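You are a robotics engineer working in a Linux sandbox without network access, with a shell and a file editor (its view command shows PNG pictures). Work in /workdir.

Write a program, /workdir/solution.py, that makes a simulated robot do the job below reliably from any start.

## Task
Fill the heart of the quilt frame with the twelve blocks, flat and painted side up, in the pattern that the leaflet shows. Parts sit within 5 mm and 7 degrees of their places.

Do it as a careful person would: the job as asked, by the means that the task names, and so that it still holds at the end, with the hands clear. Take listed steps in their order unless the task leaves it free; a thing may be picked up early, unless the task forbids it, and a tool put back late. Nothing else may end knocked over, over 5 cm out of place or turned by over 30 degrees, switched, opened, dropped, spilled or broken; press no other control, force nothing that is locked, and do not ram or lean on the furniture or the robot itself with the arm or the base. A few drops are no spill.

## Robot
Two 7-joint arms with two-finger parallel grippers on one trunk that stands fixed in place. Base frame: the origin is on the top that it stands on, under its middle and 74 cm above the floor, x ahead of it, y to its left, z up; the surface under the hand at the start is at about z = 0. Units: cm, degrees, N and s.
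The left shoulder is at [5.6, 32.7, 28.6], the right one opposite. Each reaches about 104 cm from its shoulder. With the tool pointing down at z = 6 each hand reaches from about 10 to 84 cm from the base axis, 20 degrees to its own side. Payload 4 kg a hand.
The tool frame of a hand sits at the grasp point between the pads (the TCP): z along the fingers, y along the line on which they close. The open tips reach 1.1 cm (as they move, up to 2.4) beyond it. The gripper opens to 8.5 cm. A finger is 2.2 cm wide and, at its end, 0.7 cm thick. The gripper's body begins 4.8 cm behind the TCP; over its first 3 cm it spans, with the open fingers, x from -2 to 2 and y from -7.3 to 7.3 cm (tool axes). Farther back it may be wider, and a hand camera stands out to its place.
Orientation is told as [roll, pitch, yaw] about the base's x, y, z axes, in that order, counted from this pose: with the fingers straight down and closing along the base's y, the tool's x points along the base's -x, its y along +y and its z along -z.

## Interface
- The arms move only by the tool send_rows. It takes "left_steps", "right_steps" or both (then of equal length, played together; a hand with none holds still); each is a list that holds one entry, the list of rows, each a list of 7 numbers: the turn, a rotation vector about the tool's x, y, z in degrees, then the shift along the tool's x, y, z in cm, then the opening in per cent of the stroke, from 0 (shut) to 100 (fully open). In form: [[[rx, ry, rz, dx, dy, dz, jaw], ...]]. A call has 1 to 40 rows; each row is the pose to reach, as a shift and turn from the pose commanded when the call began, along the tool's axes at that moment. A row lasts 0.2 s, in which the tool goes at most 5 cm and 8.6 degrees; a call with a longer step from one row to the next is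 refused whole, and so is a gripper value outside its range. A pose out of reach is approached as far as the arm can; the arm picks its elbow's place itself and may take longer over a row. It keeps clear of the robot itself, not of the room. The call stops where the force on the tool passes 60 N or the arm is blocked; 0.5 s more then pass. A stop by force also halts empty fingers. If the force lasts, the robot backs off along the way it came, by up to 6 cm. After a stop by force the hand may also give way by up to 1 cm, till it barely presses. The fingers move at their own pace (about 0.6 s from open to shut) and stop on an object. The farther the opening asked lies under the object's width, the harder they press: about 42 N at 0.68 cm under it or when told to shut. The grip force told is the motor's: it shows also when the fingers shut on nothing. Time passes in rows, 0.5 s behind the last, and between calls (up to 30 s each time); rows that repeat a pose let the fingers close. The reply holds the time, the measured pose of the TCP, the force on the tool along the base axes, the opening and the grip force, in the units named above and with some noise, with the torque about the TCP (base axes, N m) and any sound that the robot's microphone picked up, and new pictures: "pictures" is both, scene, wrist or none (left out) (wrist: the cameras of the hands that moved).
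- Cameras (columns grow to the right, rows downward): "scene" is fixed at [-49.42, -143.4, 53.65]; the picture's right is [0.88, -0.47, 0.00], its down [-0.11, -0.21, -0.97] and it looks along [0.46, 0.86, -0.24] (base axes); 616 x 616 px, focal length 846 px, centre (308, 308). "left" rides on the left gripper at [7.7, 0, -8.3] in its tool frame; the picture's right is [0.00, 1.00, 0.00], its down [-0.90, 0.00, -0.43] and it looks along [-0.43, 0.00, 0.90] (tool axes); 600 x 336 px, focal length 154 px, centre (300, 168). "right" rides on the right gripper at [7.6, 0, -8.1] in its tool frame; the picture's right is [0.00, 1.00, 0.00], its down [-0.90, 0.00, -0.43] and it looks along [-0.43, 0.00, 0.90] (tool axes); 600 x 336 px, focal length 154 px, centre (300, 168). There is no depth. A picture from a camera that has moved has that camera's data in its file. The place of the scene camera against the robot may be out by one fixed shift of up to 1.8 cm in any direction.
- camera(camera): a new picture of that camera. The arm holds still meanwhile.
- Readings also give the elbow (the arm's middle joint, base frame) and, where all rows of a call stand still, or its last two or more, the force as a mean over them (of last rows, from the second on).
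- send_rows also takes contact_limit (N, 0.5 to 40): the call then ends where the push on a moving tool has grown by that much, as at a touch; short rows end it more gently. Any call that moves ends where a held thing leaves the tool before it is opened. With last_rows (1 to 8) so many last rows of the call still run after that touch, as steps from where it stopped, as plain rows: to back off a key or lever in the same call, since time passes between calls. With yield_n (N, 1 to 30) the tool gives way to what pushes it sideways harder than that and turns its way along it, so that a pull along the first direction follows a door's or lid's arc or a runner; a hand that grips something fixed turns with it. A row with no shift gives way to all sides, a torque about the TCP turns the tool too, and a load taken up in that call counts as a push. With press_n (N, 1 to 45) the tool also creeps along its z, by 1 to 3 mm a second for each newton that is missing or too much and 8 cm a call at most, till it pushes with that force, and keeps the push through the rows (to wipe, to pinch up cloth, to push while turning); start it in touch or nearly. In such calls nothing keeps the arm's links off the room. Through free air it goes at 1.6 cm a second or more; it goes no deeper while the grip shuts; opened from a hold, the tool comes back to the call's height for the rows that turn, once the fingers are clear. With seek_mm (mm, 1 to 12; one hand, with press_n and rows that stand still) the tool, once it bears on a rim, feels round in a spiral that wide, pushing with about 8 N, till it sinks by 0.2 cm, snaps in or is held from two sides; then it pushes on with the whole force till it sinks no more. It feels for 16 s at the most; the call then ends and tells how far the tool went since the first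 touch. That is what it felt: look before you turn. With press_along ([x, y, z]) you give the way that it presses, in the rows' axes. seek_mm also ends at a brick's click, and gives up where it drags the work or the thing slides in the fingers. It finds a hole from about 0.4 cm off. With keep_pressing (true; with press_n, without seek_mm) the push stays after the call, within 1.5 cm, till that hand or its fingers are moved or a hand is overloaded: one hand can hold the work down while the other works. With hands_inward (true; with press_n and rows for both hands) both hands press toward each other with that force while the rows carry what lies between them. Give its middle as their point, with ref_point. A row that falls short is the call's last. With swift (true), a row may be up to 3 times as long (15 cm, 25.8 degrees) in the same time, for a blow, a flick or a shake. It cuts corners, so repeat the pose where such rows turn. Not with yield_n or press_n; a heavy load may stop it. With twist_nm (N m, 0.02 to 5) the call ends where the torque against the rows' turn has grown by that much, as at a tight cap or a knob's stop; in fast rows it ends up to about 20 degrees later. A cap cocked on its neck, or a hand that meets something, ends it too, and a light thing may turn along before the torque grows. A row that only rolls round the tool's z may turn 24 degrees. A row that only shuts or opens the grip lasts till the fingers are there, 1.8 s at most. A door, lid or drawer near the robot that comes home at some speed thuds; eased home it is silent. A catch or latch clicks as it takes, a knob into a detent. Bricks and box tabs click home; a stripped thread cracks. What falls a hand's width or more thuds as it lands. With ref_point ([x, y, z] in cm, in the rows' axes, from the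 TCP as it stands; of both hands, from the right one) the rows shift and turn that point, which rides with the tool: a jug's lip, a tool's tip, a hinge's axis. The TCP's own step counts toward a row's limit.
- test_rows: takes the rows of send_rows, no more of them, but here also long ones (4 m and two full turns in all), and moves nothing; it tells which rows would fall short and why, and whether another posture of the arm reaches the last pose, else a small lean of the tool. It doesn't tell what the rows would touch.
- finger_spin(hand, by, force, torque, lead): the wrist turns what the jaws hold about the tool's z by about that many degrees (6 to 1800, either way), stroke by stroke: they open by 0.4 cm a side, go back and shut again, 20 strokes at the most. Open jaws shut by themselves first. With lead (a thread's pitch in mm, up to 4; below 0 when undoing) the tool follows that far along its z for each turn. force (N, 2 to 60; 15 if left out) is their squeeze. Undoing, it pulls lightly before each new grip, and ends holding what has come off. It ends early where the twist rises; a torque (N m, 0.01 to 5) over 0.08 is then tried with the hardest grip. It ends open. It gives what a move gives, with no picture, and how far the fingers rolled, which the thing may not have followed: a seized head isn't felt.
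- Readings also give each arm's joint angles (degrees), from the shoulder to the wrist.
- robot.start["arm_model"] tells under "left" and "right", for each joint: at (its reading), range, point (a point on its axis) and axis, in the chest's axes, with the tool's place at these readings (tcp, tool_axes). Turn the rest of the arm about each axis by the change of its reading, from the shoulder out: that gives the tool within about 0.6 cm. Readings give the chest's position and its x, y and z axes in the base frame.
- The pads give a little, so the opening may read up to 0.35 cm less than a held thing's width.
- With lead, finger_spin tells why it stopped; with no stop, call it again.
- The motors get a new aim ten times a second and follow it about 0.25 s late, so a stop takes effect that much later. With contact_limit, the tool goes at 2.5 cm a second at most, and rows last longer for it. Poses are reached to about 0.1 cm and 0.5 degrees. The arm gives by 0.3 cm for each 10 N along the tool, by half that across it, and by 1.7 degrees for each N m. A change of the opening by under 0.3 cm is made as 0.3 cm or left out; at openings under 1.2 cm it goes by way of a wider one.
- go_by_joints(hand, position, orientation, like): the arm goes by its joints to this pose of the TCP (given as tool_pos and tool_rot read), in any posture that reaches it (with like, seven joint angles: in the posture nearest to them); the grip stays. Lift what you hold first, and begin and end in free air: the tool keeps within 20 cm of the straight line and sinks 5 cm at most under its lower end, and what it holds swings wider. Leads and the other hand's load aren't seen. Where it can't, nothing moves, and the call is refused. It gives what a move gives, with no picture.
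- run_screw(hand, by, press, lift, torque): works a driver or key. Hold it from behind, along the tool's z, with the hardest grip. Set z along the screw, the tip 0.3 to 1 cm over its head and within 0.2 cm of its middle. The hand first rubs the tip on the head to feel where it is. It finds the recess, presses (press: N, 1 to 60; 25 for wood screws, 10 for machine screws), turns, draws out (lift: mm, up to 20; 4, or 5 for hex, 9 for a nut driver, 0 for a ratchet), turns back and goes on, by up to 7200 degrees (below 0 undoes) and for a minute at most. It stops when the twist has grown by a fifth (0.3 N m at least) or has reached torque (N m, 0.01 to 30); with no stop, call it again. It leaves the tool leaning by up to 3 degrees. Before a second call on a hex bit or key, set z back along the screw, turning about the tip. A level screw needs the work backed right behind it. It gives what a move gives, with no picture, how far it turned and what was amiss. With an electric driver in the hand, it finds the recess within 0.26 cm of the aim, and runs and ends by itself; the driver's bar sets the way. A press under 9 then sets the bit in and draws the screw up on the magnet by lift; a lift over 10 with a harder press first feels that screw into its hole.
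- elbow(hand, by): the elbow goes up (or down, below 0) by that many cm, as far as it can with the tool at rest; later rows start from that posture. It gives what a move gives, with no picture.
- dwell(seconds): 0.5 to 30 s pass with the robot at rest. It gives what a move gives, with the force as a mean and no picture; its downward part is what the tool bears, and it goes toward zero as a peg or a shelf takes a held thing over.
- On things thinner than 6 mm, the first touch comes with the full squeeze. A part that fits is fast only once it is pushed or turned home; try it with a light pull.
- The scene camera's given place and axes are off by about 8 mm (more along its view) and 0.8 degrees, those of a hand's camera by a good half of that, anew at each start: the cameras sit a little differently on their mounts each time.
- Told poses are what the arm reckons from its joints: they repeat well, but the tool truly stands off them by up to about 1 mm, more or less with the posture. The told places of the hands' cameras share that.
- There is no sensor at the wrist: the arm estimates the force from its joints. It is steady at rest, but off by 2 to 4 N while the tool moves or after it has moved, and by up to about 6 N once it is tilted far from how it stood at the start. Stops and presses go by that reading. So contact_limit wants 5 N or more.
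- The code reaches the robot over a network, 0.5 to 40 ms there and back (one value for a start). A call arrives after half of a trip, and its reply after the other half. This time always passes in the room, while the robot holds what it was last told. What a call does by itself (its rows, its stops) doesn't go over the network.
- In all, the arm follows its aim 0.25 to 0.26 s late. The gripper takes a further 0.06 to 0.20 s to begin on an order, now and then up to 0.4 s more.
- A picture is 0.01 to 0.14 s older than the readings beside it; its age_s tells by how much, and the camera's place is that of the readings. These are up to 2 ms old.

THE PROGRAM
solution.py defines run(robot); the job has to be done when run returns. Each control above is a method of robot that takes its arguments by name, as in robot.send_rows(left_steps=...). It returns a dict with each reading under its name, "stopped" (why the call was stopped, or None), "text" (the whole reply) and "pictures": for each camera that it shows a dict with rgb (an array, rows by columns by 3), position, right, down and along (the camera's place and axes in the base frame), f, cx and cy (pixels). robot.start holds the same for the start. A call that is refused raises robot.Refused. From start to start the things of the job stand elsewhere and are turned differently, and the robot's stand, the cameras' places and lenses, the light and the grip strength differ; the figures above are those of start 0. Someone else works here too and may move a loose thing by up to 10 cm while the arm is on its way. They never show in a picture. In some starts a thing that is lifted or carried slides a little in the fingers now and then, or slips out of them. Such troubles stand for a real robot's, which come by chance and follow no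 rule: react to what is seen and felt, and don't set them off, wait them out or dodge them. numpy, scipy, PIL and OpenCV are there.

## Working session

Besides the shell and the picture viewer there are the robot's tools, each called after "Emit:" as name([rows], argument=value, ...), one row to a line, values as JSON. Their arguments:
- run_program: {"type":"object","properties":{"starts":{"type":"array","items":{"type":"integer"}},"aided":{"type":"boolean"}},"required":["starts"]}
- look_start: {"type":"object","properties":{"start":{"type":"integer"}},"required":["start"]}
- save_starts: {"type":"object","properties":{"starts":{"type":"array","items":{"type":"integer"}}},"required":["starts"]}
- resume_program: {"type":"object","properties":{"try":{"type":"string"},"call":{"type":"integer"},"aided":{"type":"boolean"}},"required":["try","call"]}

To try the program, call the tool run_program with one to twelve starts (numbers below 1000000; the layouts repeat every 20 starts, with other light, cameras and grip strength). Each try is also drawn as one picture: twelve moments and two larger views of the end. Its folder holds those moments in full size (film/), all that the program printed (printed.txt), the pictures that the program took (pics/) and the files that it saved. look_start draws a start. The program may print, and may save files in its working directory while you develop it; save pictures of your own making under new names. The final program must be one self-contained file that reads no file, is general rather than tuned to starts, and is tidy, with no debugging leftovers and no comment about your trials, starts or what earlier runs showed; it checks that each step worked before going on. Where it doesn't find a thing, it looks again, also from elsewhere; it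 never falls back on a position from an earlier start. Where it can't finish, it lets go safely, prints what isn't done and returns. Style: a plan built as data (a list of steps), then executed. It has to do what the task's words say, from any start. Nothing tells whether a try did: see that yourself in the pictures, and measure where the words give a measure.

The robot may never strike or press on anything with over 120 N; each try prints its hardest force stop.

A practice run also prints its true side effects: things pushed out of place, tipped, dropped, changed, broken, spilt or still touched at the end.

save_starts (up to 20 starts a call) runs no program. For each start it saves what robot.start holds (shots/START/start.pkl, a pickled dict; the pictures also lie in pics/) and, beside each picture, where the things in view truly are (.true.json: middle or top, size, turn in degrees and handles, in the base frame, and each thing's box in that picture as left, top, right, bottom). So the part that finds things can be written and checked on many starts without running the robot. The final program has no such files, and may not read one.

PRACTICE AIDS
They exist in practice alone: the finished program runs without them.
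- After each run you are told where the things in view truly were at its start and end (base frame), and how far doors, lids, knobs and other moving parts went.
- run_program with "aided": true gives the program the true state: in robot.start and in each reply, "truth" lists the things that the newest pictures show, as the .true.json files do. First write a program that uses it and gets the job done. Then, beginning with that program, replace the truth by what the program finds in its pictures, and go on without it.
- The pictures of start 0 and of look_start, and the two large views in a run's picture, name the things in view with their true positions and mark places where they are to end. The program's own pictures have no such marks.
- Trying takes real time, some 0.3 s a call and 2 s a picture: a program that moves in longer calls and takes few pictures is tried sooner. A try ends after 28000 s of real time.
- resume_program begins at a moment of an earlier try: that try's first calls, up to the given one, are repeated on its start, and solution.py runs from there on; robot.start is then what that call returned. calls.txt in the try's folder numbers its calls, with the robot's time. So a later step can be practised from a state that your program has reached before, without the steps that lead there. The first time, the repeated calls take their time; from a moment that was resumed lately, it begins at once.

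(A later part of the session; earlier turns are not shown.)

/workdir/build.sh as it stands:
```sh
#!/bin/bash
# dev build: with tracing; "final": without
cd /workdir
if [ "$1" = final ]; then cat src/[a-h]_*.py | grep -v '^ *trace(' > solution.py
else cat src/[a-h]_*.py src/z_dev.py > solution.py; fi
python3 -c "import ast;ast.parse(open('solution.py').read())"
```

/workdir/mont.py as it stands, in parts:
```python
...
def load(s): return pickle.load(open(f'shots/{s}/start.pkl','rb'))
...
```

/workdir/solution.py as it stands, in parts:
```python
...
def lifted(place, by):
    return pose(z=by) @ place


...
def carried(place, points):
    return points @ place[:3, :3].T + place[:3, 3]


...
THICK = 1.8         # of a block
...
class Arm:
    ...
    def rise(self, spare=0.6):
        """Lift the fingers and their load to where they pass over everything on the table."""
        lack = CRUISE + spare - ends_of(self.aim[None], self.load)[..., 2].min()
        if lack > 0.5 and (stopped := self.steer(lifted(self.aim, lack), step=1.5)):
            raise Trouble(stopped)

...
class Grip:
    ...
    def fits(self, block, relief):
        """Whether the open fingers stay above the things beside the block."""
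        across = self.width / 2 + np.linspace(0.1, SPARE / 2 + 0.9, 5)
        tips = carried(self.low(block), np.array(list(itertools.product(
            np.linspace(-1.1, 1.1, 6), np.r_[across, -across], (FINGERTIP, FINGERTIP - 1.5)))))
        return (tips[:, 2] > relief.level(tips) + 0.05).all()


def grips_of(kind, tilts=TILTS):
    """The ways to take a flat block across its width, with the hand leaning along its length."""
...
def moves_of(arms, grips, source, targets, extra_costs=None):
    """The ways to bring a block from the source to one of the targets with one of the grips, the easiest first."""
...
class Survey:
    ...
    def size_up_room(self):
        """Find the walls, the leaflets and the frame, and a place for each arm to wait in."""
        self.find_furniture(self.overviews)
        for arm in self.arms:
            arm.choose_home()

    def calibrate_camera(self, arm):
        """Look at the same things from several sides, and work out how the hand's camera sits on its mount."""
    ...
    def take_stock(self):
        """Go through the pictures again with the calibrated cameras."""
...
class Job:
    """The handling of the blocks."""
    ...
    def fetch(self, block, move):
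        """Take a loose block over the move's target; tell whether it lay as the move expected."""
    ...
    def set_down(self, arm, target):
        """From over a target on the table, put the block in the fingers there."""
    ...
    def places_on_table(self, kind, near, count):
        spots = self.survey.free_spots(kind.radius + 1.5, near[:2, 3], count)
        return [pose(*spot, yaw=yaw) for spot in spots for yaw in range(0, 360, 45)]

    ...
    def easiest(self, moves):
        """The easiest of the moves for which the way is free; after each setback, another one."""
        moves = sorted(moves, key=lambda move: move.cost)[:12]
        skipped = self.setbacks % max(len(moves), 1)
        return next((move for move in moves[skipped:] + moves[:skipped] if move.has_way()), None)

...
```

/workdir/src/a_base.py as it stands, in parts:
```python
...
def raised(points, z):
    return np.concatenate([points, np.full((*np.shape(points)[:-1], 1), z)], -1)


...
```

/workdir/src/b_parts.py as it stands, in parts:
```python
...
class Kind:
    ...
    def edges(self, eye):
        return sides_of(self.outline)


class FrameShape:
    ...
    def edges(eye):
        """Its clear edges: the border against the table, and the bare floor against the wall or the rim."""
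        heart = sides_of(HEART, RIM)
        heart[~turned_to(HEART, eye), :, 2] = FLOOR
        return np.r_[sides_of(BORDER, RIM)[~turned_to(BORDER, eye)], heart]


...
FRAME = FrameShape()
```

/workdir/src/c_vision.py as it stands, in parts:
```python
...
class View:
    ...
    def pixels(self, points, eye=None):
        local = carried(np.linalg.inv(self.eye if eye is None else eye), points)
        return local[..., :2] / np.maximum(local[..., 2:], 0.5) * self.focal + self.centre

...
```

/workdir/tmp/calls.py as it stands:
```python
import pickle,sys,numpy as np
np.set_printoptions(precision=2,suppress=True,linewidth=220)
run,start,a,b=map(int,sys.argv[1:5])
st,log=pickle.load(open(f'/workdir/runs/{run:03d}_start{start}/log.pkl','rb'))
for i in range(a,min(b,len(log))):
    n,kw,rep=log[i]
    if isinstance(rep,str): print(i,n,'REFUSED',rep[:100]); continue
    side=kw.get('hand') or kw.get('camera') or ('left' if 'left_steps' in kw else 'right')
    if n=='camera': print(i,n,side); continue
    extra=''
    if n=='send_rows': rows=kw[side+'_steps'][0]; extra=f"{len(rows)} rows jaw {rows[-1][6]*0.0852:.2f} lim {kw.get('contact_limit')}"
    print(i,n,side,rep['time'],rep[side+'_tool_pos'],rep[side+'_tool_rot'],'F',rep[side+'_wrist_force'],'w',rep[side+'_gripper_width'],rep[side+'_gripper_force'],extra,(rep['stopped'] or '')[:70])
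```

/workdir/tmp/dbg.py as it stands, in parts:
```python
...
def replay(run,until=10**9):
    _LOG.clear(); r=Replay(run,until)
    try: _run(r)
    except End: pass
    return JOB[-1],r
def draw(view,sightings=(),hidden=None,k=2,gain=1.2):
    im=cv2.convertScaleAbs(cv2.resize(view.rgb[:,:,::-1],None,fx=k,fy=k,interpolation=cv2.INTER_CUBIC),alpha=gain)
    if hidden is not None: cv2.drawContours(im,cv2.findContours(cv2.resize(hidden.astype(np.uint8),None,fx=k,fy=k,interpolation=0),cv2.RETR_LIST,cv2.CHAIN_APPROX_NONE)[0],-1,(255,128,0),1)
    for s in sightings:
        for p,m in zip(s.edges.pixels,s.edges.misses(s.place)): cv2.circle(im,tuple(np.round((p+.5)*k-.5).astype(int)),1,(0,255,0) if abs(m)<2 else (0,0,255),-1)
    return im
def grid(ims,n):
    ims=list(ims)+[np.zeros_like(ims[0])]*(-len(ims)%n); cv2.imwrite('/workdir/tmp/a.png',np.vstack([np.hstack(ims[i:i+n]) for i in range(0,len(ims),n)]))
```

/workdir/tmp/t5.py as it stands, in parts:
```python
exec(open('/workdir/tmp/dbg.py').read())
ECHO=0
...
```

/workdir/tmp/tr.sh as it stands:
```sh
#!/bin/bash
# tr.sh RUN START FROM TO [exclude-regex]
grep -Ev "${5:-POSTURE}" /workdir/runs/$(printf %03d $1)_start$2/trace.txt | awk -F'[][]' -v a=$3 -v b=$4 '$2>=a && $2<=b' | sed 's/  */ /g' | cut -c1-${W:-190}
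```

View /workdir/tmp/a.png

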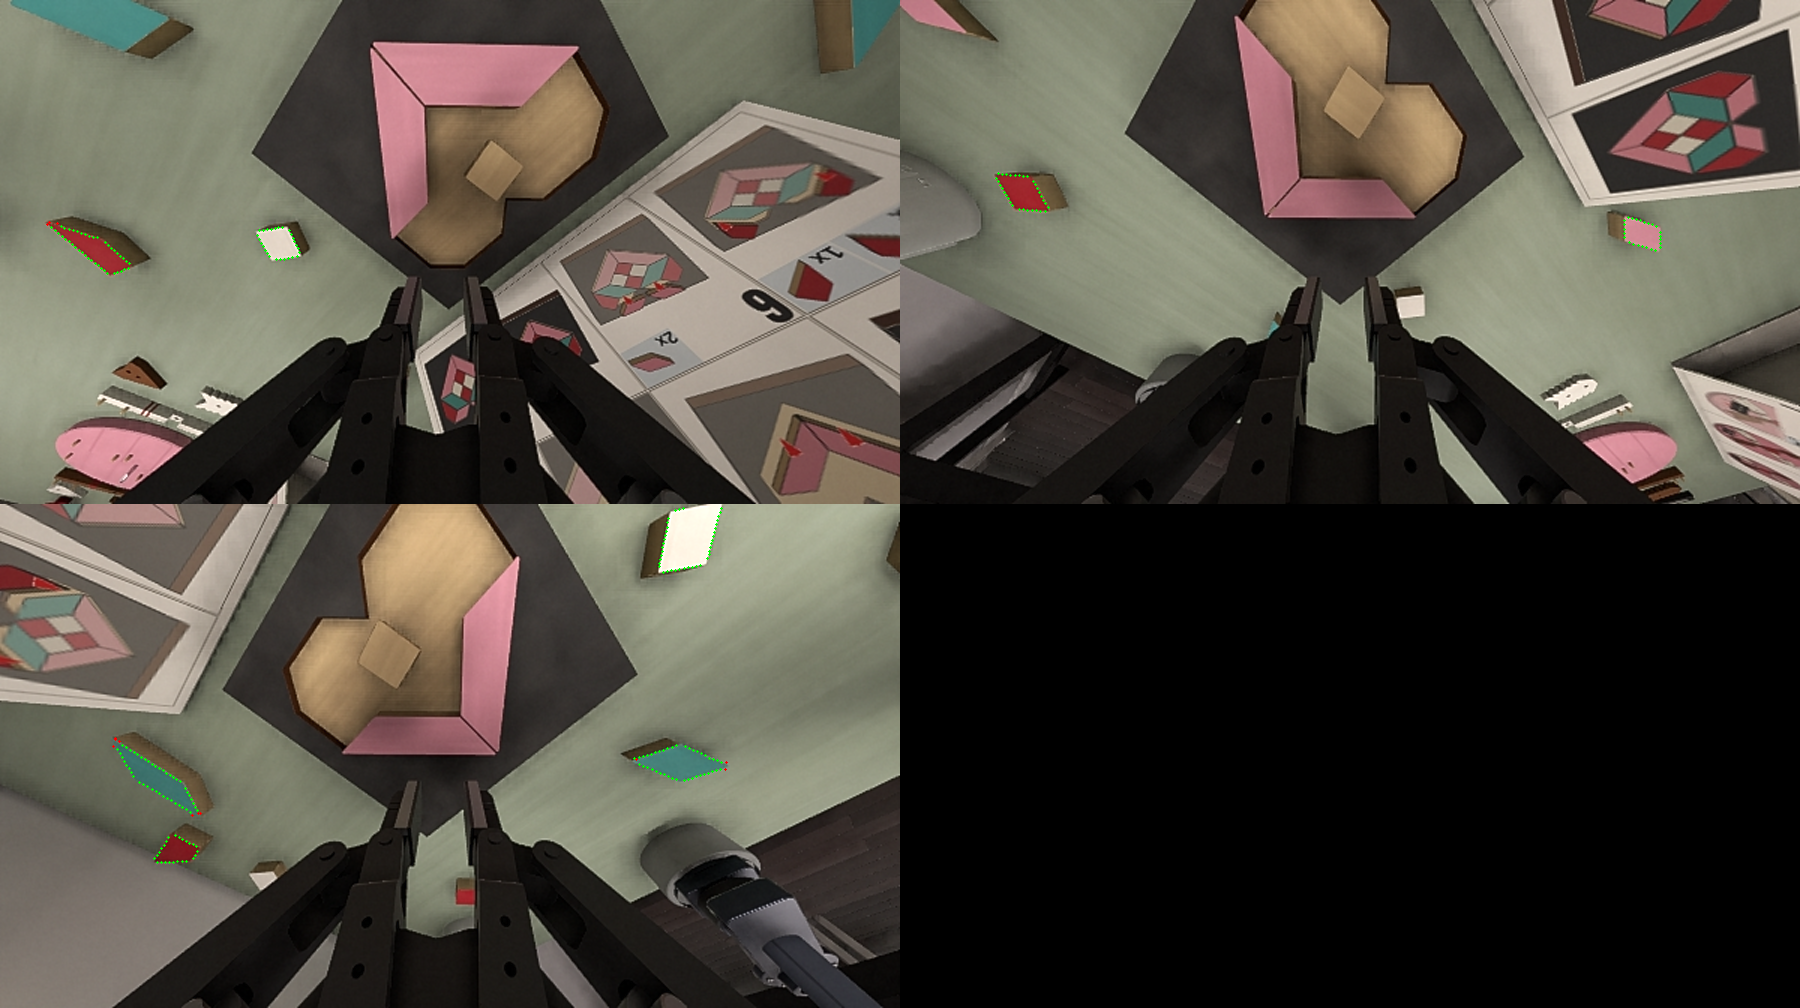

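```bash
cd /workdir && python3 tmp/calls.py 14 22 107 111 | cut -c1-170; python3 tmp/calls.py 14 22 184 188| cut -c1-170;  python3 tmp/calls.py 14 22 199 201| cut -c1-170; python3 tmp/calls.py 14 24 123 125| cut -c1-170; python3 tmp/calls.py 14 28 20 23| cut -c1-170; python3 tmp/calls.py 14 28 33 35| cut -c1-170; for s in 21 22 24 25 26 27 28; do echo $s; grep "load \[" runs/014_start$s/trace.txt | awk 'NR%2==1' | sed 's/  */ /g; s/\[ /[/g' | awk '{printf "%s/%s/%s ", $3,$5,$7} END {print ""}' | tr -d '['; done
```

```text
107 send_rows left 217.2 [25.11, 35.35, 3.86] [-0.3, 19.9, -8.1] F [-0.1, -0.4, -0.8] w 4.64 0.0 6 rows jaw 4.67 lim 8 
108 send_rows left 218.9 [25.11, 35.35, 3.86] [-0.3, 19.9, -8.1] F [-0.2, -0.3, -0.9] w 3.32 26.6 4 rows jaw 2.27 lim None 
109 send_rows left 220.2 [25.13, 35.35, 9.59] [-0.1, 20.2, -8.1] F [0.6, -0.4, -1.3] w 3.32 26.6 4 rows jaw 2.27 lim None 
110 go_by_joints left 221.8 [27.85, 31.2, 9.43] [-0.6, 21.0, -37.8] F [-0.3, 0.2, -1.1] w 2.24 0.0  stopped (left hand): the held thing left the tool; the commanded pose 
184 send_rows right 380.4 [16.12, -37.84, 3.73] [-0.2, 42.1, -87.8] F [0.6, 0.5, 0.2] w 3.32 25.7 4 rows jaw 2.27 lim None 
185 send_rows right 381.7 [16.18, -37.85, 9.48] [-0.2, 42.0, -87.7] F [2.0, 0.3, -0.6] w 3.32 25.7 4 rows jaw 2.27 lim None 
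186 go_by_joints right 382.9 [22.18, -37.91, 9.49] [-0.2, 42.1, -87.8] F [1.0, -0.3, 0.4] w 3.32 25.8  
187 go_by_joints right 386.2 [44.0, -21.69, 9.49] [0.1, 41.9, -89.9] F [2.0, -2.0, -0.1] w 2.24 0.0  stopped (right hand): the held thing left the tool; the commanded pos
199 send_rows right 410.7 [43.39, -20.62, 3.58] [0.1, 0.0, 101.8] F [0.9, -0.9, 2.0] w 3.32 26.4 4 rows jaw 2.27 lim None 
200 send_rows right 411.9 [43.45, -20.62, 9.03] [0.0, 0.0, 101.8] F [-0.6, 1.3, 1.6] w 2.24 0.1 4 rows jaw 2.27 lim None stopped in row 4 (right hand): the held thing lef
123 send_rows right 225.3 [41.43, -11.91, 3.64] [0.0, -0.1, 134.2] F [0.8, 1.0, 1.7] w 3.31 38.2 4 rows jaw 2.27 lim None 
124 send_rows right 226.6 [41.37, -11.98, 9.3] [0.0, 0.0, 134.3] F [0.2, 0.8, 1.0] w 2.28 0.1 4 rows jaw 2.27 lim None stopped in row 4 (right hand): the held thing left 
20 send_rows left 61.9 [41.62, 31.54, 3.54] [0.0, 0.0, 179.7] F [-1.6, -0.7, 0.7] w 3.32 20.6 4 rows jaw 2.27 lim None 
21 send_rows left 63.2 [41.63, 31.55, 9.29] [0.0, 0.0, 179.7] F [-0.8, -0.3, -0.4] w 3.32 20.6 4 rows jaw 2.27 lim None 
22 go_by_joints left 69.7 [31.22, 14.45, 8.92] [0.7, 0.8, -4.4] F [-1.1, -0.1, 0.1] w 2.24 0.0  stopped (left hand): the held thing left the tool; the commanded pose 
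33 send_rows left 100.5 [31.75, 14.23, 6.16] [3.0, -12.2, -178.7] F [-1.0, 0.2, 1.4] w 3.32 20.4 4 rows jaw 2.27 lim None 
34 send_rows left 101.7 [31.75, 14.29, 9.22] [3.0, -12.1, -178.7] F [-0.6, 1.0, -0.5] w 2.24 0.0 3 rows jaw 2.27 lim None stopped in row 3 (left hand): the held thing lef
21
-0.09/0.06/-0.01 0.02/0.05/0.19 -0.02/-0.06/-0.89 -0.13/-0.04/-0.64 -0.14/-0.04/-0.6 0.25/-0.05/-0.73 -0.01/0.05/0.48 -0.04/0.01/-0.14 -0.01/-0.05/-0.29 -0.03/-0.02/-0.29 0.07/-0.01/-0.03 -0.1/-0./0.04 
22
-0.1/0.13/0.04 0.08/0.12/0.36 -0.11/-0.04/0.45 0.08/0.02/-0.25 -0.01/0.11/0.89 -0.05/-0.1/-1.59 -0.05/0.04/0.39 -0.06/-0.03/-0.22 -0.13/-0.03/-0.18 0.03/-0.1/0.78 0.16/-0.02/-0.19 0.11/0./0.02 
24
-0.15/0.01/-0.33 0.06/0.05/0.05 0.13/-0.05/-0.77 -0.24/-0.02/0.23 0.01/-0.01/0.07 -0./-0./0.03 0.09/-0.04/-0.56 -0.01/-0.01/-0.19 -0./-0.01/-0.07 0.1/-0.04/-0.46 -0.01/-0.01/-0.19 -0./-0./-0.03 -0.18/-0.03/-0.42 -0.01/-0.01/-0.18 -0./-0./-0.05 0.17/-0.01/0.24 0.04/-0.02/0.33 0.03/-0.02/0.28 -0.08/-0.02/-0.34 -0.02/-0.02/-0.23 -0./-0.01/-0.11 -0.15/-0./-0.05 -0.01/-0.01/-0.1 0./0./0.01 -0.06/-0.02/-0.32 -0.01/-0.01/-0.12 -0.01/-0.01/-0.08 0.08/-0.03/0.45 0.01/-0.01/0.19 0.01/-0.01/0.12 0.03/-0.01/-0.08 0./-0./-0.01 -0./-0./-0.05 -0.01/-0.02/0.24 0./0.01/-0.08 0./-0./0.04 
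25
0.06/0.06/0.02 -0.07/0.1/0.07 0.19/-0.04/0.49 -0.02/0.01/0.1 0.06/0.02/-0.22 -0.12/-0.04/-0.74 -0.03/-0.02/0.09 -0.05/-0.02/0.08 -0.08/-0.05/-0.34 -0.06/-0.03/-0.45 0.01/-0.01/0.1 -0.02/0.06/0.6 
26
-0.09/0.03/-0.11 -0.05/0.03/0.11 0.1/-0.05/-0.6 0.02/-0.01/0.08 0.09/0.01/-0.05 -0.03/-0.01/0.06 0.03/0.01/0.01 -0.06/0.01/0.05 -0.12/0.01/-0.06 0.02/-0.02/0.08 0.03/-0.02/0.13 -0.12/-0.02/0.17 
27
-0.02/0.09/0.23 -0.03/0.07/0.16 -0.06/-0.03/0.54 0.01/-0.08/-0.57 -0.07/0.01/-0.25 0.07/-0.06/-0.46 0./-0.02/-0.09 0.03/-0.05/-0.29 0.04/-0.01/0.05 -0.05/0./0.01 0.24/0.05/0.07 0.2/0.04/0.17 -0.09/-0.01/0.03 -0./-0.01/0.02 -0.04/0.01/0.07 
28
-0.02/0.09/-0.05 0.05/0.03/0.5 0.04/-0.05/0.69 0.1/-0.06/0.79 -0.01/0.04/0.54 0.08/-0.04/-0.47 0.08/0.01/-0.14 0.08/-0.05/-0.17 0.08/-0.02/0.17 0.01/-0.06/0.39 -0.05/0.03/0.27 -0.06/0.01/0.06 
```

```bash
cd /workdir && cat > tmp/exp_deep.py <<'E'


BITE = 1.55
def _run(robot):
    job = Job(robot); survey, (left, right) = job.survey, job.arms
    survey.size_up_room(); survey.calibrate_camera(right); survey.calibrate_camera(left); survey.take_stock()
    rng = np.random.default_rng(0); done = 0
    for n in range(24):
        if done >= 14: break
        block = survey.loose[0]
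        relief = survey.relief(block)
        grips = [g for g in grips_of(block.kind, (0, 10, 20)) if g.fits(block.place, relief)]
        targets = [lifted(p, THICK) for p in job.places_on_table(block.kind, block.place, 3)[8:]]
        move = job.easiest(moves_of(job.arms, grips, block.place, targets))
        if not move: survey.loose.append(survey.loose.pop(0)); continue
        try:
            if job.fetch(block, move):
                arm = move.arm; done += 1
                robot.dwell(seconds=3)
                t = robot.camera(camera=arm.side).get("truth")
                t = [x for x in (t["things"] if isinstance(t, dict) else t) if x["name"].startswith(block.kind.name)]
                want = carried(arm.load.block(arm.tool), block.kind.middle)
                x = min(t, key=lambda x: np.linalg.norm(np.array(x["centre"]) - want))
                print(done, block.kind.name, "dz %.2f dxy %.2f" % (x["centre"][2] - want[2], np.linalg.norm(x["centre"][:2] - want[:2])), "tilt", x.get("tilt"), "w", arm.opening)
                job.set_down(arm, move.target)
        except Slipped as s: done += 1; print(done, "SLIPPED", s.kind.name); move.arm.rise()
        except Trouble as e: print("trouble", str(e)[:60])
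E
./build.sh; cat tmp/exp_deep.py >> solution.py; python3 - <<'E'
import json,glob
f=sorted(glob.glob('/workdir/shots/3/**/*.true.json',recursive=True))[0]; d=json.load(open(f)); print(f); print(json.dumps(d)[:900])
E
```

```text
/workdir/shots/3/pics/000_left.true.json
{"time_s": 0.0, "things": [{"name": "quilt frame", "centre": [34.8, 5.6, 1.8], "size": [24.0, 22.0, 3.5], "yaw": -100.0, "tilt": 0, "foot_top_z": [0.0, 3.5], "box": [116, 72, 247, 186]}, {"name": "pink long wedge block", "centre": [41.2, -18.1, 0.9], "size": [13.1, 3.3, 1.8], "yaw": 75.0, "tilt": 0, "foot_top_z": [0.0, 1.8], "box": [82, 150, 142, 172]}, {"name": "pink long wedge block", "centre": [40.7, 23.7, 0.9], "size": [13.1, 3.3, 1.8], "yaw": 176.0, "tilt": 0, "foot_top_z": [0.0, 1.8], "box": [264, 133, 278, 182]}, {"name": "teal wide slant block", "centre": [41.9, 40.6, 0.9], "size": [9.7, 3.3, 1.8], "yaw": 22.0, "tilt": 0, "foot_top_z": [0.0, 1.8], "box": [327, 143, 344, 181]}, {"name": "teal wide slant block", "centre": [27.1, -16.0, 0.9], "size": [9.7, 3.3, 1.8], "yaw": 176.0, "tilt": 0, "foot_top_z": [0.0, 1.8], "box": [63, 74, 110, 124]}, {"name": "red short wedge block", "cen
```

Emit:
run_program(starts=[22,24,28], aided=true)

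```text
start 22: the program ran to its end; ended at 482 s after 222 calls; force stops 0; side effects: none; picture: runs/015_start22/film.png
truly, at the start (base frame, cm): quilt frame middle [24.6, 2.3, 1.8], turned 79.0 degrees; pink long wedge block middle [41.9, -24.7, 0.9], turned 90.0 degrees; pink long wedge block middle [41.8, 24.1, 0.9], turned 144.0 degrees; teal wide slant block middle [45.9, 42.1, 0.9], turned -112.0 degrees; teal wide slant block middle [16.0, -36.9, 0.9], turned 92.0 degrees; red short wedge block middle [32.8, -34.3, 0.9], turned 171.0 degrees; red short wedge block middle [25.6, 25.4, 0.9], turned 76.0 degrees; pink slim slant block middle [31.7, -18.7, 0.9], turned 24.0 degrees; pink slim slant block middle [56.4, 34.6, 0.9], turned 22.0 degrees; red square block middle [17.1, 35.1, 0.9], turned 112.0 degrees; white square block middle [49.3, -18.5, 0.9], turned 29.0 degrees; white square block middle [25.0, 35.4, 0.9], turned -98.0 degrees; red square block middle [33.0, -27.4, 0.9], turned -65.0 degrees; leaflet middle [61.6, 7.9, 13.3], turned -89.0 degrees
truly, at the end (base frame, cm): quilt frame middle [24.6, 2.3, 1.8], turned 79.0 degrees; pink long wedge block middle [53.2, -38.4, 0.9], turned 90.0 degrees; pink long wedge block middle [43.5, 35.5, 0.9], turned 45.0 degrees; teal wide slant block middle [21.6, 24.8, 0.9], turned 0.0 degrees; teal wide slant block middle [16.0, -36.9, 0.9], turned 92.0 degrees; red short wedge block middle [29.2, -17.1, 0.9], turned -90.0 degrees; red short wedge block middle [44.5, -2.9, 0.9], turned 23.0 degrees; pink slim slant block middle [42.8, -4.1, 2.7], turned 45.0 degrees; pink slim slant block middle [56.4, 34.6, 0.9], turned 22.0 degrees; red square block middle [17.1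, 35.1, 0.9], turned 112.0 degrees; white square block middle [46.0, -26.8, 0.9], turned 90.0 degrees; white square block middle [32.0, 30.4, 0.9], turned -135.0 degrees; red square block middle [45.7, -16.3, 0.9], turned -45.0 degrees; white arrow feather middle [40.0, -45.1, 0.5], turned 8.0 degrees; white arrow shaft middle [35.8, -54.0, 1.2], turned 0.0 degrees; brown arrow head middle [28.9, -46.3, 0.5], turned -15.0 degrees
1 pink long wedge dz -0.09 dxy 0.21 tilt 0 w 3.32
2 SLIPPED red short wedge
3 red short wedge dz 0.04 dxy 0.75 tilt 0 w 3.32
4 teal wide slant dz 0.01 dxy 0.13 tilt 0 w 3.32
5 pink slim slant dz 0.01 dxy 0.02 tilt 0 w 2.32
6 white square dz -0.03 dxy 0.11 tilt 0 w 3.32
7 pink long wedge dz -0.01 dxy 0.22 tilt 0 w 3.32
8 pink long wedge dz 0.03 dxy 0.27 tilt 0 w 3.32
9 white square dz -0.08 dxy 0.03 tilt 0 w 3.32
10 red short wedge dz 0.02 dxy 0.66 tilt 0 w 3.32
11 red square dz -0.11 dxy 0.07 tilt 0 w 3.32
12 teal wide slant dz -0.04 dxy 0.09 tilt 0 w 3.32
13 pink long wedge dz 0.03 dxy 0.22 tilt 0 w 3.32
14 pink long wedge dz 0.03 dxy 0.17 tilt 0 w 3.32
cpu 34

start 24: the program ran to its end; ended at 518 s after 233 calls; force stops 0; side effects: none; picture: runs/015_start24/film.png
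truly, at the start (base frame, cm): quilt frame middle [39.0, 7.2, 1.8], turned -90.0 degrees; pink long wedge block middle [34.3, -31.1, 0.9], turned 104.0 degrees; pink long wedge block middle [39.2, 25.1, 0.9], turned 3.0 degrees; teal wide slant block middle [51.7, 34.1, 0.9], turned 175.0 degrees; teal wide slant block middle [15.5, -4.8, 0.9], turned -157.0 degrees; red short wedge block middle [19.6, -25.3, 0.9], turned -24.0 degrees; red short wedge block middle [46.8, 44.2, 0.9], turned 91.0 degrees; pink slim slant block middle [56.1, -21.8, 0.9], turned 119.0 degrees; pink slim slant block middle [25.2, 34.5, 0.9], turned 78.0 degrees; red square block middle [15.2, 24.9, 0.9], turned 42.0 degrees; white square block middle [32.8, -12.0, 0.9], turned -36.0 degrees; white square block middle [36.8, 41.2, 0.9], turned 141.0 degrees; red square block middle [50.9, -32.3, 0.9], turned 113.0 degrees; leaflet middle [63.2, 5.5, 13.3], turned -90.0 degrees
truly, at the end (base frame, cm): quilt frame middle [39.0, 7.2, 1.8], turned -90.0 degrees; pink long wedge block middle [19.7, -30.8, 0.9], turned 90.0 degrees; pink long wedge block middle [19.7, 3.9, 0.9], turned -45.0 degrees; teal wide slant block middle [19.5, 15.8, 0.9], turned 136.0 degrees; teal wide slant block middle [23.7, -10.8, 0.9], turned 180.0 degrees; red short wedge block middle [26.4, -19.9, 0.9], turned 0.0 degrees; red short wedge block middle [48.4, -23.0, 0.9], turned 0.0 degrees; pink slim slant block middle [44.1, -11.6, 0.9], turned 135.0 degrees; pink slim slant block middle [44.8, -30.0, 0.9], turned -135.0 degrees; red square block middle [15.2, 24.9, 0.9], turned 42.0 degrees; white square block middle [43.3, -18.0, 0.9], turned 45.0 degrees; white square block middle [36.8, 41.2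, 0.9], turned 141.0 degrees; red square block middle [38.8, -12.8, 0.9], turned 135.0 degrees; brown arrow head middle [28.9, -46.3, 0.5], turned -15.0 degrees; white arrow shaft middle [35.8, -54.0, 1.2], turned 0.0 degrees; white arrow feather middle [40.0, -45.1, 0.5], turned 8.0 degrees
1 pink slim slant dz -0.01 dxy 0.13 tilt 0 w 2.33
2 red short wedge dz 0.03 dxy 0.81 tilt 0 w 3.31
3 pink long wedge dz -0.03 dxy 0.22 tilt 0 w 3.31
4 teal wide slant dz -0.00 dxy 0.07 tilt 0 w 3.31
5 teal wide slant dz 0.01 dxy 0.16 tilt 0 w 3.31
6 pink slim slant dz 0.01 dxy 0.12 tilt 0 w 2.33
7 pink slim slant dz -0.03 dxy 0.04 tilt 0 w 2.33
8 red square dz 0.01 dxy 0.03 tilt 0 w 3.31
9 red short wedge dz 0.09 dxy 0.84 tilt 0 w 3.31
10 white square dz 0.04 dxy 0.08 tilt 1 w 3.31
11 pink long wedge dz -0.01 dxy 0.20 tilt 0 w 3.31
12 pink slim slant dz -0.03 dxy 0.03 tilt 0 w 2.33
13 pink long wedge dz -0.01 dxy 0.09 tilt 0 w 3.31
14 teal wide slant dz 0.00 dxy 0.23 tilt 0 w 3.31
cpu 31

start 28: the program ran to its end; ended at 501 s after 224 calls; force stops 0; side effects: none; picture: runs/015_start28/film.png
truly, at the start (base frame, cm): quilt frame middle [30.7, 14.2, 1.8], turned -98.0 degrees; pink long wedge block middle [34.5, -21.6, 0.9], turned -90.0 degrees; pink long wedge block middle [41.7, 31.6, 0.9], turned 179.0 degrees; teal wide slant block middle [48.7, 51.6, 0.9], turned 142.0 degrees; teal wide slant block middle [26.5, -6.1, 0.9], turned -55.0 degrees; red short wedge block middle [44.6, -18.1, 0.9], turned -153.0 degrees; red short wedge block middle [32.9, 42.3, 0.9], turned 160.0 degrees; pink slim slant block middle [24.0, -26.4, 0.9], turned -13.0 degrees; pink slim slant block middle [17.6, 32.9, 0.9], turned 74.0 degrees; red square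 block middle [54.8, 34.6, 0.9], turned 161.0 degrees; white square block middle [38.9, -10.9, 0.9], turned 48.0 degrees; white square block middle [43.5, 42.2, 0.9], turned 139.0 degrees; red square block middle [10.0, -15.3, 0.9], turned -37.0 degrees; leaflet middle [61.2, 7.7, 13.3], turned -92.0 degrees
truly, at the end (base frame, cm): quilt frame middle [30.7, 14.2, 1.8], turned -98.0 degrees; pink long wedge block middle [54.1, -24.9, 0.9], turned -90.0 degrees; pink long wedge block middle [9.2, 18.4, 0.9], turned 179.0 degrees; teal wide slant block middle [29.5, -25.7, 0.9], turned 0.0 degrees; teal wide slant block middle [17.6, -8.1, 0.9], turned -45.0 degrees; red short wedge block middle [51.9, -34.8, 0.9], turned -180.0 degrees; red short wedge block middle [55.3, 44.4, 0.9], turned 90.0 degrees; pink slim slant block middle [34.4, -4.9, 0.9], turned 45.0 degrees; pink slim slant block middle [17.6, 32.9, 0.9], turned 74.0 degrees; red square block middle [29.3, -2.1, 0.9], turned -90.0 degrees; white square block middle [38.9, -10.9, 0.9], turned 48.0 degrees; white square block middle [43.5, 42.2, 0.9], turned 139.0 degrees; red square block middle [30.4, -13.7, 0.9], turned 90.0 degrees; brown arrow head middle [28.9, -36.3, 0.5], turned -15.0 degrees; white arrow feather middle [40.0, -35.1, 0.5], turned 8.0 degrees; white arrow shaft middle [35.8, -44.0, 1.2], turned 0.0 degrees
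1 red square dz -0.05 dxy 0.07 tilt 0 w 3.32
2 pink slim slant dz 0.04 dxy 0.14 tilt 0 w 2.32
3 red short wedge dz -0.22 dxy 0.57 tilt 3 w 3.32
4 teal wide slant dz 0.02 dxy 0.13 tilt 0 w 3.32
5 pink long wedge dz -0.06 dxy 0.23 tilt 0 w 3.32
6 teal wide slant dz -0.00 dxy 0.07 tilt 0 w 3.32
7 pink slim slant dz 0.03 dxy 0.12 tilt 0 w 2.32
8 pink long wedge dz 0.05 dxy 0.27 tilt 0 w 3.32
9 red short wedge dz 0.10 dxy 0.76 tilt 0 w 3.32
10 red short wedge dz 0.07 dxy 0.68 tilt 0 w 3.32
11 pink long wedge dz 0.04 dxy 0.26 tilt 0 w 3.32
12 red square dz 0.02 dxy 0.14 tilt 0 w 3.32
13 red square dz 0.01 dxy 0.12 tilt 1 w 3.32
14 teal wide slant dz 0.07 dxy 0.10 tilt 1 w 3.32
cpu 28
```

```bash
cd /workdir && echo 25; tmp/tr.sh 14 25 68 103; echo 21; tmp/tr.sh 14 21 275 304 "POSTURE|laid|load"; echo 27; tmp/tr.sh 14 27 280 324 "POSTURE|laid|load" | cut -c1-150
```

```text
25
[70] gripped 3.32 [ 0.02 -0.01 -0.02 -0.07 0. -0.18]
[73] frame [ 0.03 0.11 -0. 0.02 0.09 -0.34] doubt [0. 0. 0.02] agree 1.00 291
[73] load [ 0.19 0. -0.04 -0. 0.49 0.03] doubt [0.02 0.04 0.4 ] agree 1.00 25 rms 0.22
[73] load [ 0.17 0. -0.01 -0. 1.16 0.04] doubt [0.15 0.28 2.39] agree 1.00 25 rms 0.10
[73] laid left pink long wedge [ 0.03 -0.05] yaw -0.2 change [0.05 0.02 0.01] agree 0.93 59 doubt 0.017
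[77] insert middle red square bite 0.51 height 0.59 miss [-0.07 0.02 0.02 0.14 0.21 0.25] None
[82] press -0.03 False
[85] frame [ 0.01 -0.02 -0.02 0.02 0.09 0.02] doubt [0. 0. 0.02] agree 1.00 282
[85] laid right pink long wedge [0.06 0.16] yaw 0.4 change [-0.06 -0.01 -0.08] agree 1.00 37 doubt 0.035
[85] laid left pink long wedge [ 0.04 -0.01] yaw 0.1 change [0.01 0.04 0.36] agree 0.97 65 doubt 0.018
[85] laid middle red square [-0.1 0.42] yaw 0.2 change [-0.07 0.36 -0.07] agree 1.00 37 doubt 0.014
[85] DISTRUST middle red square
[87] frame [-0.01 -0.02 0.05 0.04 0.12 0.09] doubt [0.01 0. 0.03] agree 1.00 279
[89] frame [-0.08 0.07 0.02 -0.05 -0. -0.11] doubt [0.01 0.01 0.04] agree 1.00 263
[91] frame [-0.02 -0.05 -0.01 0.09 -0.14 0.02] doubt [0.01 0. 0.03] agree 1.00 225
[91] rough [ 26.77 30.54 4.39 1.7 1.78 -134.83] borne 10.3 denied 0.1 sunk 0.15 2108 [10.13 10.13 10.12 10.12 10.12 10.11 10.11 10.11]
[91] refined [ 26.77 30.54 4.39 1.7 1.78 -134.83] [ 26.91 30.6 4.44 -1.12 1.15 -136. ] [0.8 0.94 1. ] [0.01 0.01 0.03 1.79 1.01 0.43]
[91] stray red square [26.88 30.56] [ 26.91 30.6 4.44 -1.12 1.15 -136. ]
[92] slide right [26.91 30.63 4.44] [-0.45 -0.07 0. ] lean 0
[95] press 0.01 False
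[97] slid [-0.19 0.01 -0.01]
[100] press -0.01 False
[103] frame [-0.02 -0.02 0.01 0.13 -0.12 0.01] doubt [0. 0. 0.02] agree 1.00 244
[103] laid right pink long wedge [0.11 0.1 ] yaw 0.2 change [ 0.04 -0.06 -0.18] agree 0.97 105 doubt 0.013
[103] laid left pink long wedge [ 0.11 -0.1 ] yaw -0.4 change [ 0.07 -0.08 -0.5 ] agree 0.97 58 doubt 0.018
[103] laid middle red square [0.13 0.03] yaw 0.1 change [0.13 0.03 0.1 ] agree 0.97 39 doubt 0.016
[103] fetch white square right lean 0 cost 56 [ 42. 39. 0. 94. 0. 48. 147.] [ 69. 58. 0. 52. 0. 70. 154.]
21
[277] gripped 2.31 [ 0. 0.01 -0. 0.1 0.2 0.13]
[280] frame [-0.17 0.09 -0.11 0.06 -0.03 -0.04] doubt [0.06 0.02 0.06] agree 0.99 94
[280] frame [-0.17 0.09 -0.12 0.06 -0.03 -0.04] doubt [0.06 0.02 0.06] agree 0.99 94
[282] frame [-0.17 -0.01 -0.07 0.02 0.02 0.17] doubt [0.01 0.01 0.04] agree 1.00 178
[282] TROUBLE the frame is not where it was
[284] set down pink slim slant [ 22.4 -1.19 1.84 -0.2 0.1 -134.9 ]
[287] fetch pink slim slant right lean 0 cost 47 [ 62. 26. -0. 120. 0. 34. -17.] [ 50. 31. -0. 109. 0. 39. 42.]
[292] block pink slim slant [ 22.31 -1.28 -134.87] off [0.12 0. 0.03] agree 0.95 40 doubt [0.02 0.01 0.29]
[295] gripped 2.31 [ 0.01 0.04 -0.01 0.1 0.1 0.03]
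[298] frame [-0.09 0.11 -0.09 0.04 -0.02 -0.16] doubt [0.06 0.02 0.06] agree 0.97 95
[298] frame [-0.09 0.11 -0.09 0.04 -0.02 -0.16] doubt [0.06 0.02 0.06] agree 0.97 95
[300] frame [-0.14 0.09 -0.02 0.01 -0.01 0.02] doubt [0.01 0.01 0.04] agree 1.00 169
[300] TROUBLE the frame is not where it was
[302] set down pink slim slant [ 40.06 -17.18 1.89 0. 0.2 -89.8 ]
27
[281] frame [ 0.04 0.01 -0.05 0.07 -0.06 -0.05] doubt [0.01 0.01 0.04] agree 1.00 193
[285] STOPPED send_rows stopped in row 3 (left hand): the force on the tool changed by as much as was asked; the commanded pose now lies on the row's 
[285] insert left pink slim slant bite 1.08 height 0.75 miss [-0. -0.02 0.35 -0.02 0.05 -0.14] stopped in row 3 (left hand): the force on the tool cha
[287] frame [-0.01 -0.01 -0.06 0.12 -0.01 -0.03] doubt [0.01 0.01 0.05] agree 1.00 184
[289] STOPPED send_rows stopped in row 5 (left hand): the force on the tool changed by as much as was asked; the commanded pose now lies on the row's 
[289] insert left pink slim slant bite 1.07 height 0.75 miss [ 0.22 0.94 0.57 -0.06 -0.08 0.24] stopped in row 5 (left hand): the force on the tool ch
[291] frame [-0. 0.01 -0.08 -0. -0.03 0.01] doubt [0.01 0.01 0.05] agree 1.00 180
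[295] STOPPED send_rows stopped in row 3 (left hand): the force on the tool changed by as much as was asked; the commanded pose now lies on the row's 
[295] insert left pink slim slant bite 1.06 height 0.75 miss [-0.06 0.04 0.36 0.07 0.05 0.16] stopped in row 3 (left hand): the force on the tool chan
[296] TROUBLE the left pink slim slant block meets something on its way in
[299] STOPPED send_rows stopped in row 19 (left hand): the force on the tool changed by as much as was asked; the commanded pose now lies on the row's
[299] set down pink slim slant [ 36.37 23.2 2.22 -0.11 0.13 -134.93]
[306] refined [36.35 23.23 1.81 0. -0. 45.25] [36.36 23.22 2.2 0.24 -0.16 45.15] [0.92 0.94] [0.03 0.01 0.1 5.71 4.65 0.35]
[308] refined [36.36 23.18 1.81 0. 0. 45.4 ] [36.36 23.2 2.31 2.33 -0.33 45.08] [0.92 0.92 0.93] [0.02 0.01 0.07 5.32 2.88 0.21]
[308] rough [36.37 23.21 1.74 2.32 -0.5 44.71] borne 10.1 denied 0.0 sunk 0.10 1554 [10.14 10.14 10.13 10.12 10.11 10.1 10.09 10.09]
[308] refined [36.37 23.21 1.74 2.32 -0.5 44.71] [36.36 23.2 2.31 3.09 -0.57 45.07] [0.92 0.92 0.93] [0.02 0.01 0.07 5.19 2.86 0.21]
[308] stray pink slim slant [36.37 23.2 ] [36.36 23.2 2.31 3.09 -0.57 45.07]
[308] retrieve left width 2.2800000000000002 lean 3 to [45.6 14. 4.4 0. 0. 0. ] cost 32
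[312] gripped 2.33 [-0.03 0.05 -0.02 0.11 -0.16 0.08]
[315] STOPPED send_rows stopped in row 19 (left hand): the force on the tool changed by as much as was asked; the commanded pose now lies on the row's
[315] set down pink slim slant [45.6 14.04 2.4 0. 0. 0.2 ]
[322] refined [45.72 13.98 1.81 0. -0. 0.37] [45.7 13.93 2.41 -4.75 0.9 0.04] [0.9 0.92] [0.02 0.01 0.11 3.8 3.26 0.29]
[324] refined [45.69 13.97 1.81 -0. -0. 0.3 ] [45.69 13.95 2.3 -2.47 0.71 0.04] [0.92 0.93 0.95] [0.02 0.01 0.09 4.22 2.99 0.23]
[324] rough [ 45.69 14. 1.78 -2.11 0.13 -179.16] borne 10.1 denied 0.0 sunk 0.05 1553 [10.13 10.13 10.13 10.12 10.11 10.1 10.1 10.07]
[324] refined [ 45.69 14. 1.78 -2.11 0.13 -179.16] [ 45.69 13.95 2.27 -0.35 0.11 -179.93] [0.92 0.93 0.95] [0.02 0.01 0.08 5.44 3.07 0.2 ]
[324] stray pink slim slant [45.6 14.04] [ 45.69 13.95 2.27 -0.35 0.11 -179.93]
[324] retrieve left width 2.2800000000000002 lean 0 to [ 32.8 12.4 4.4 0. 0. 180. ] cost 36
```

```bash
cd /workdir && export OMP_NUM_THREADS=1 OPENBLAS_NUM_THREADS=1 && tmp/tr.sh 14 27 270 281 "POSTURE|laid" && cat > tmp/q.py <<'E'
exec(open('/workdir/tmp/dbg.py').read())
F=[]; _f=fit_in_all
def fit_in_all(views,shape,*a):
    r=_f(views,shape,*a)
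    if shape is not FRAME and 'slim' in shape.name: F.append((len(_LOG),a[1],r))
    return r
job,r=replay((14,27),309)
def crop(s,k=7,n=45):
    im=draw(s.edges.view,[s],k=k); c=((s.edges.view.pixels(s.place[:3,3])+.5)*k).astype(int)
    o=(s.edges.view.pixels(carried(s.place,raised(s.shape.outline,0)))+.5)*k-.5
    for p in o: cv2.circle(im,tuple(np.round(p).astype(int)),2,(255,0,0),-1)
    return cv2.getRectSubPix(im,(2*n*k,2*n*k),tuple(c.astype(float)))
ims=[crop(r[0]) for i,sp,r in F if i==281 and sp[0] in (0.3,1.0)][:2]+[crop(s) for s in F[-1][2]]
grid(ims,3)
E
python3 tmp/q.py
```

```text
[270] press -0.01 False
[273] frame [-0.01 0.01 -0.1 0.01 -0.03 -0.04] doubt [0.01 0.01 0.05] agree 1.00 133
[273] fetch pink slim slant left lean 20 cost 148 [-19. 37. -54. 128. 28. 52. 136.] [-73. 36. -55. 131. 42. 57. 163.]
[275] block pink slim slant [ 24.82 24.55 168.9 ] off [0.02 0.06 0.09] agree 0.90 39 doubt [0.02 0.01 0.34]
[278] gripped 2.33 [ 0.01 -0.02 0.02 0.03 0.3 0.18]
[281] frame [ 0.04 0.01 -0.05 0.07 -0.06 -0.05] doubt [0.01 0.01 0.04] agree 1.00 193
[281] load [ 0.2 -0.03 0.04 -0.01 0.17 2. ] doubt [0.02 0.05 0.49] agree 0.80 30 rms 1.46
[281] load [ 0.27 0.08 0.45 -0.01 7.68 -0.42] doubt [0.03 0.14 4.94] agree 1.00 29 rms 0.39
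```

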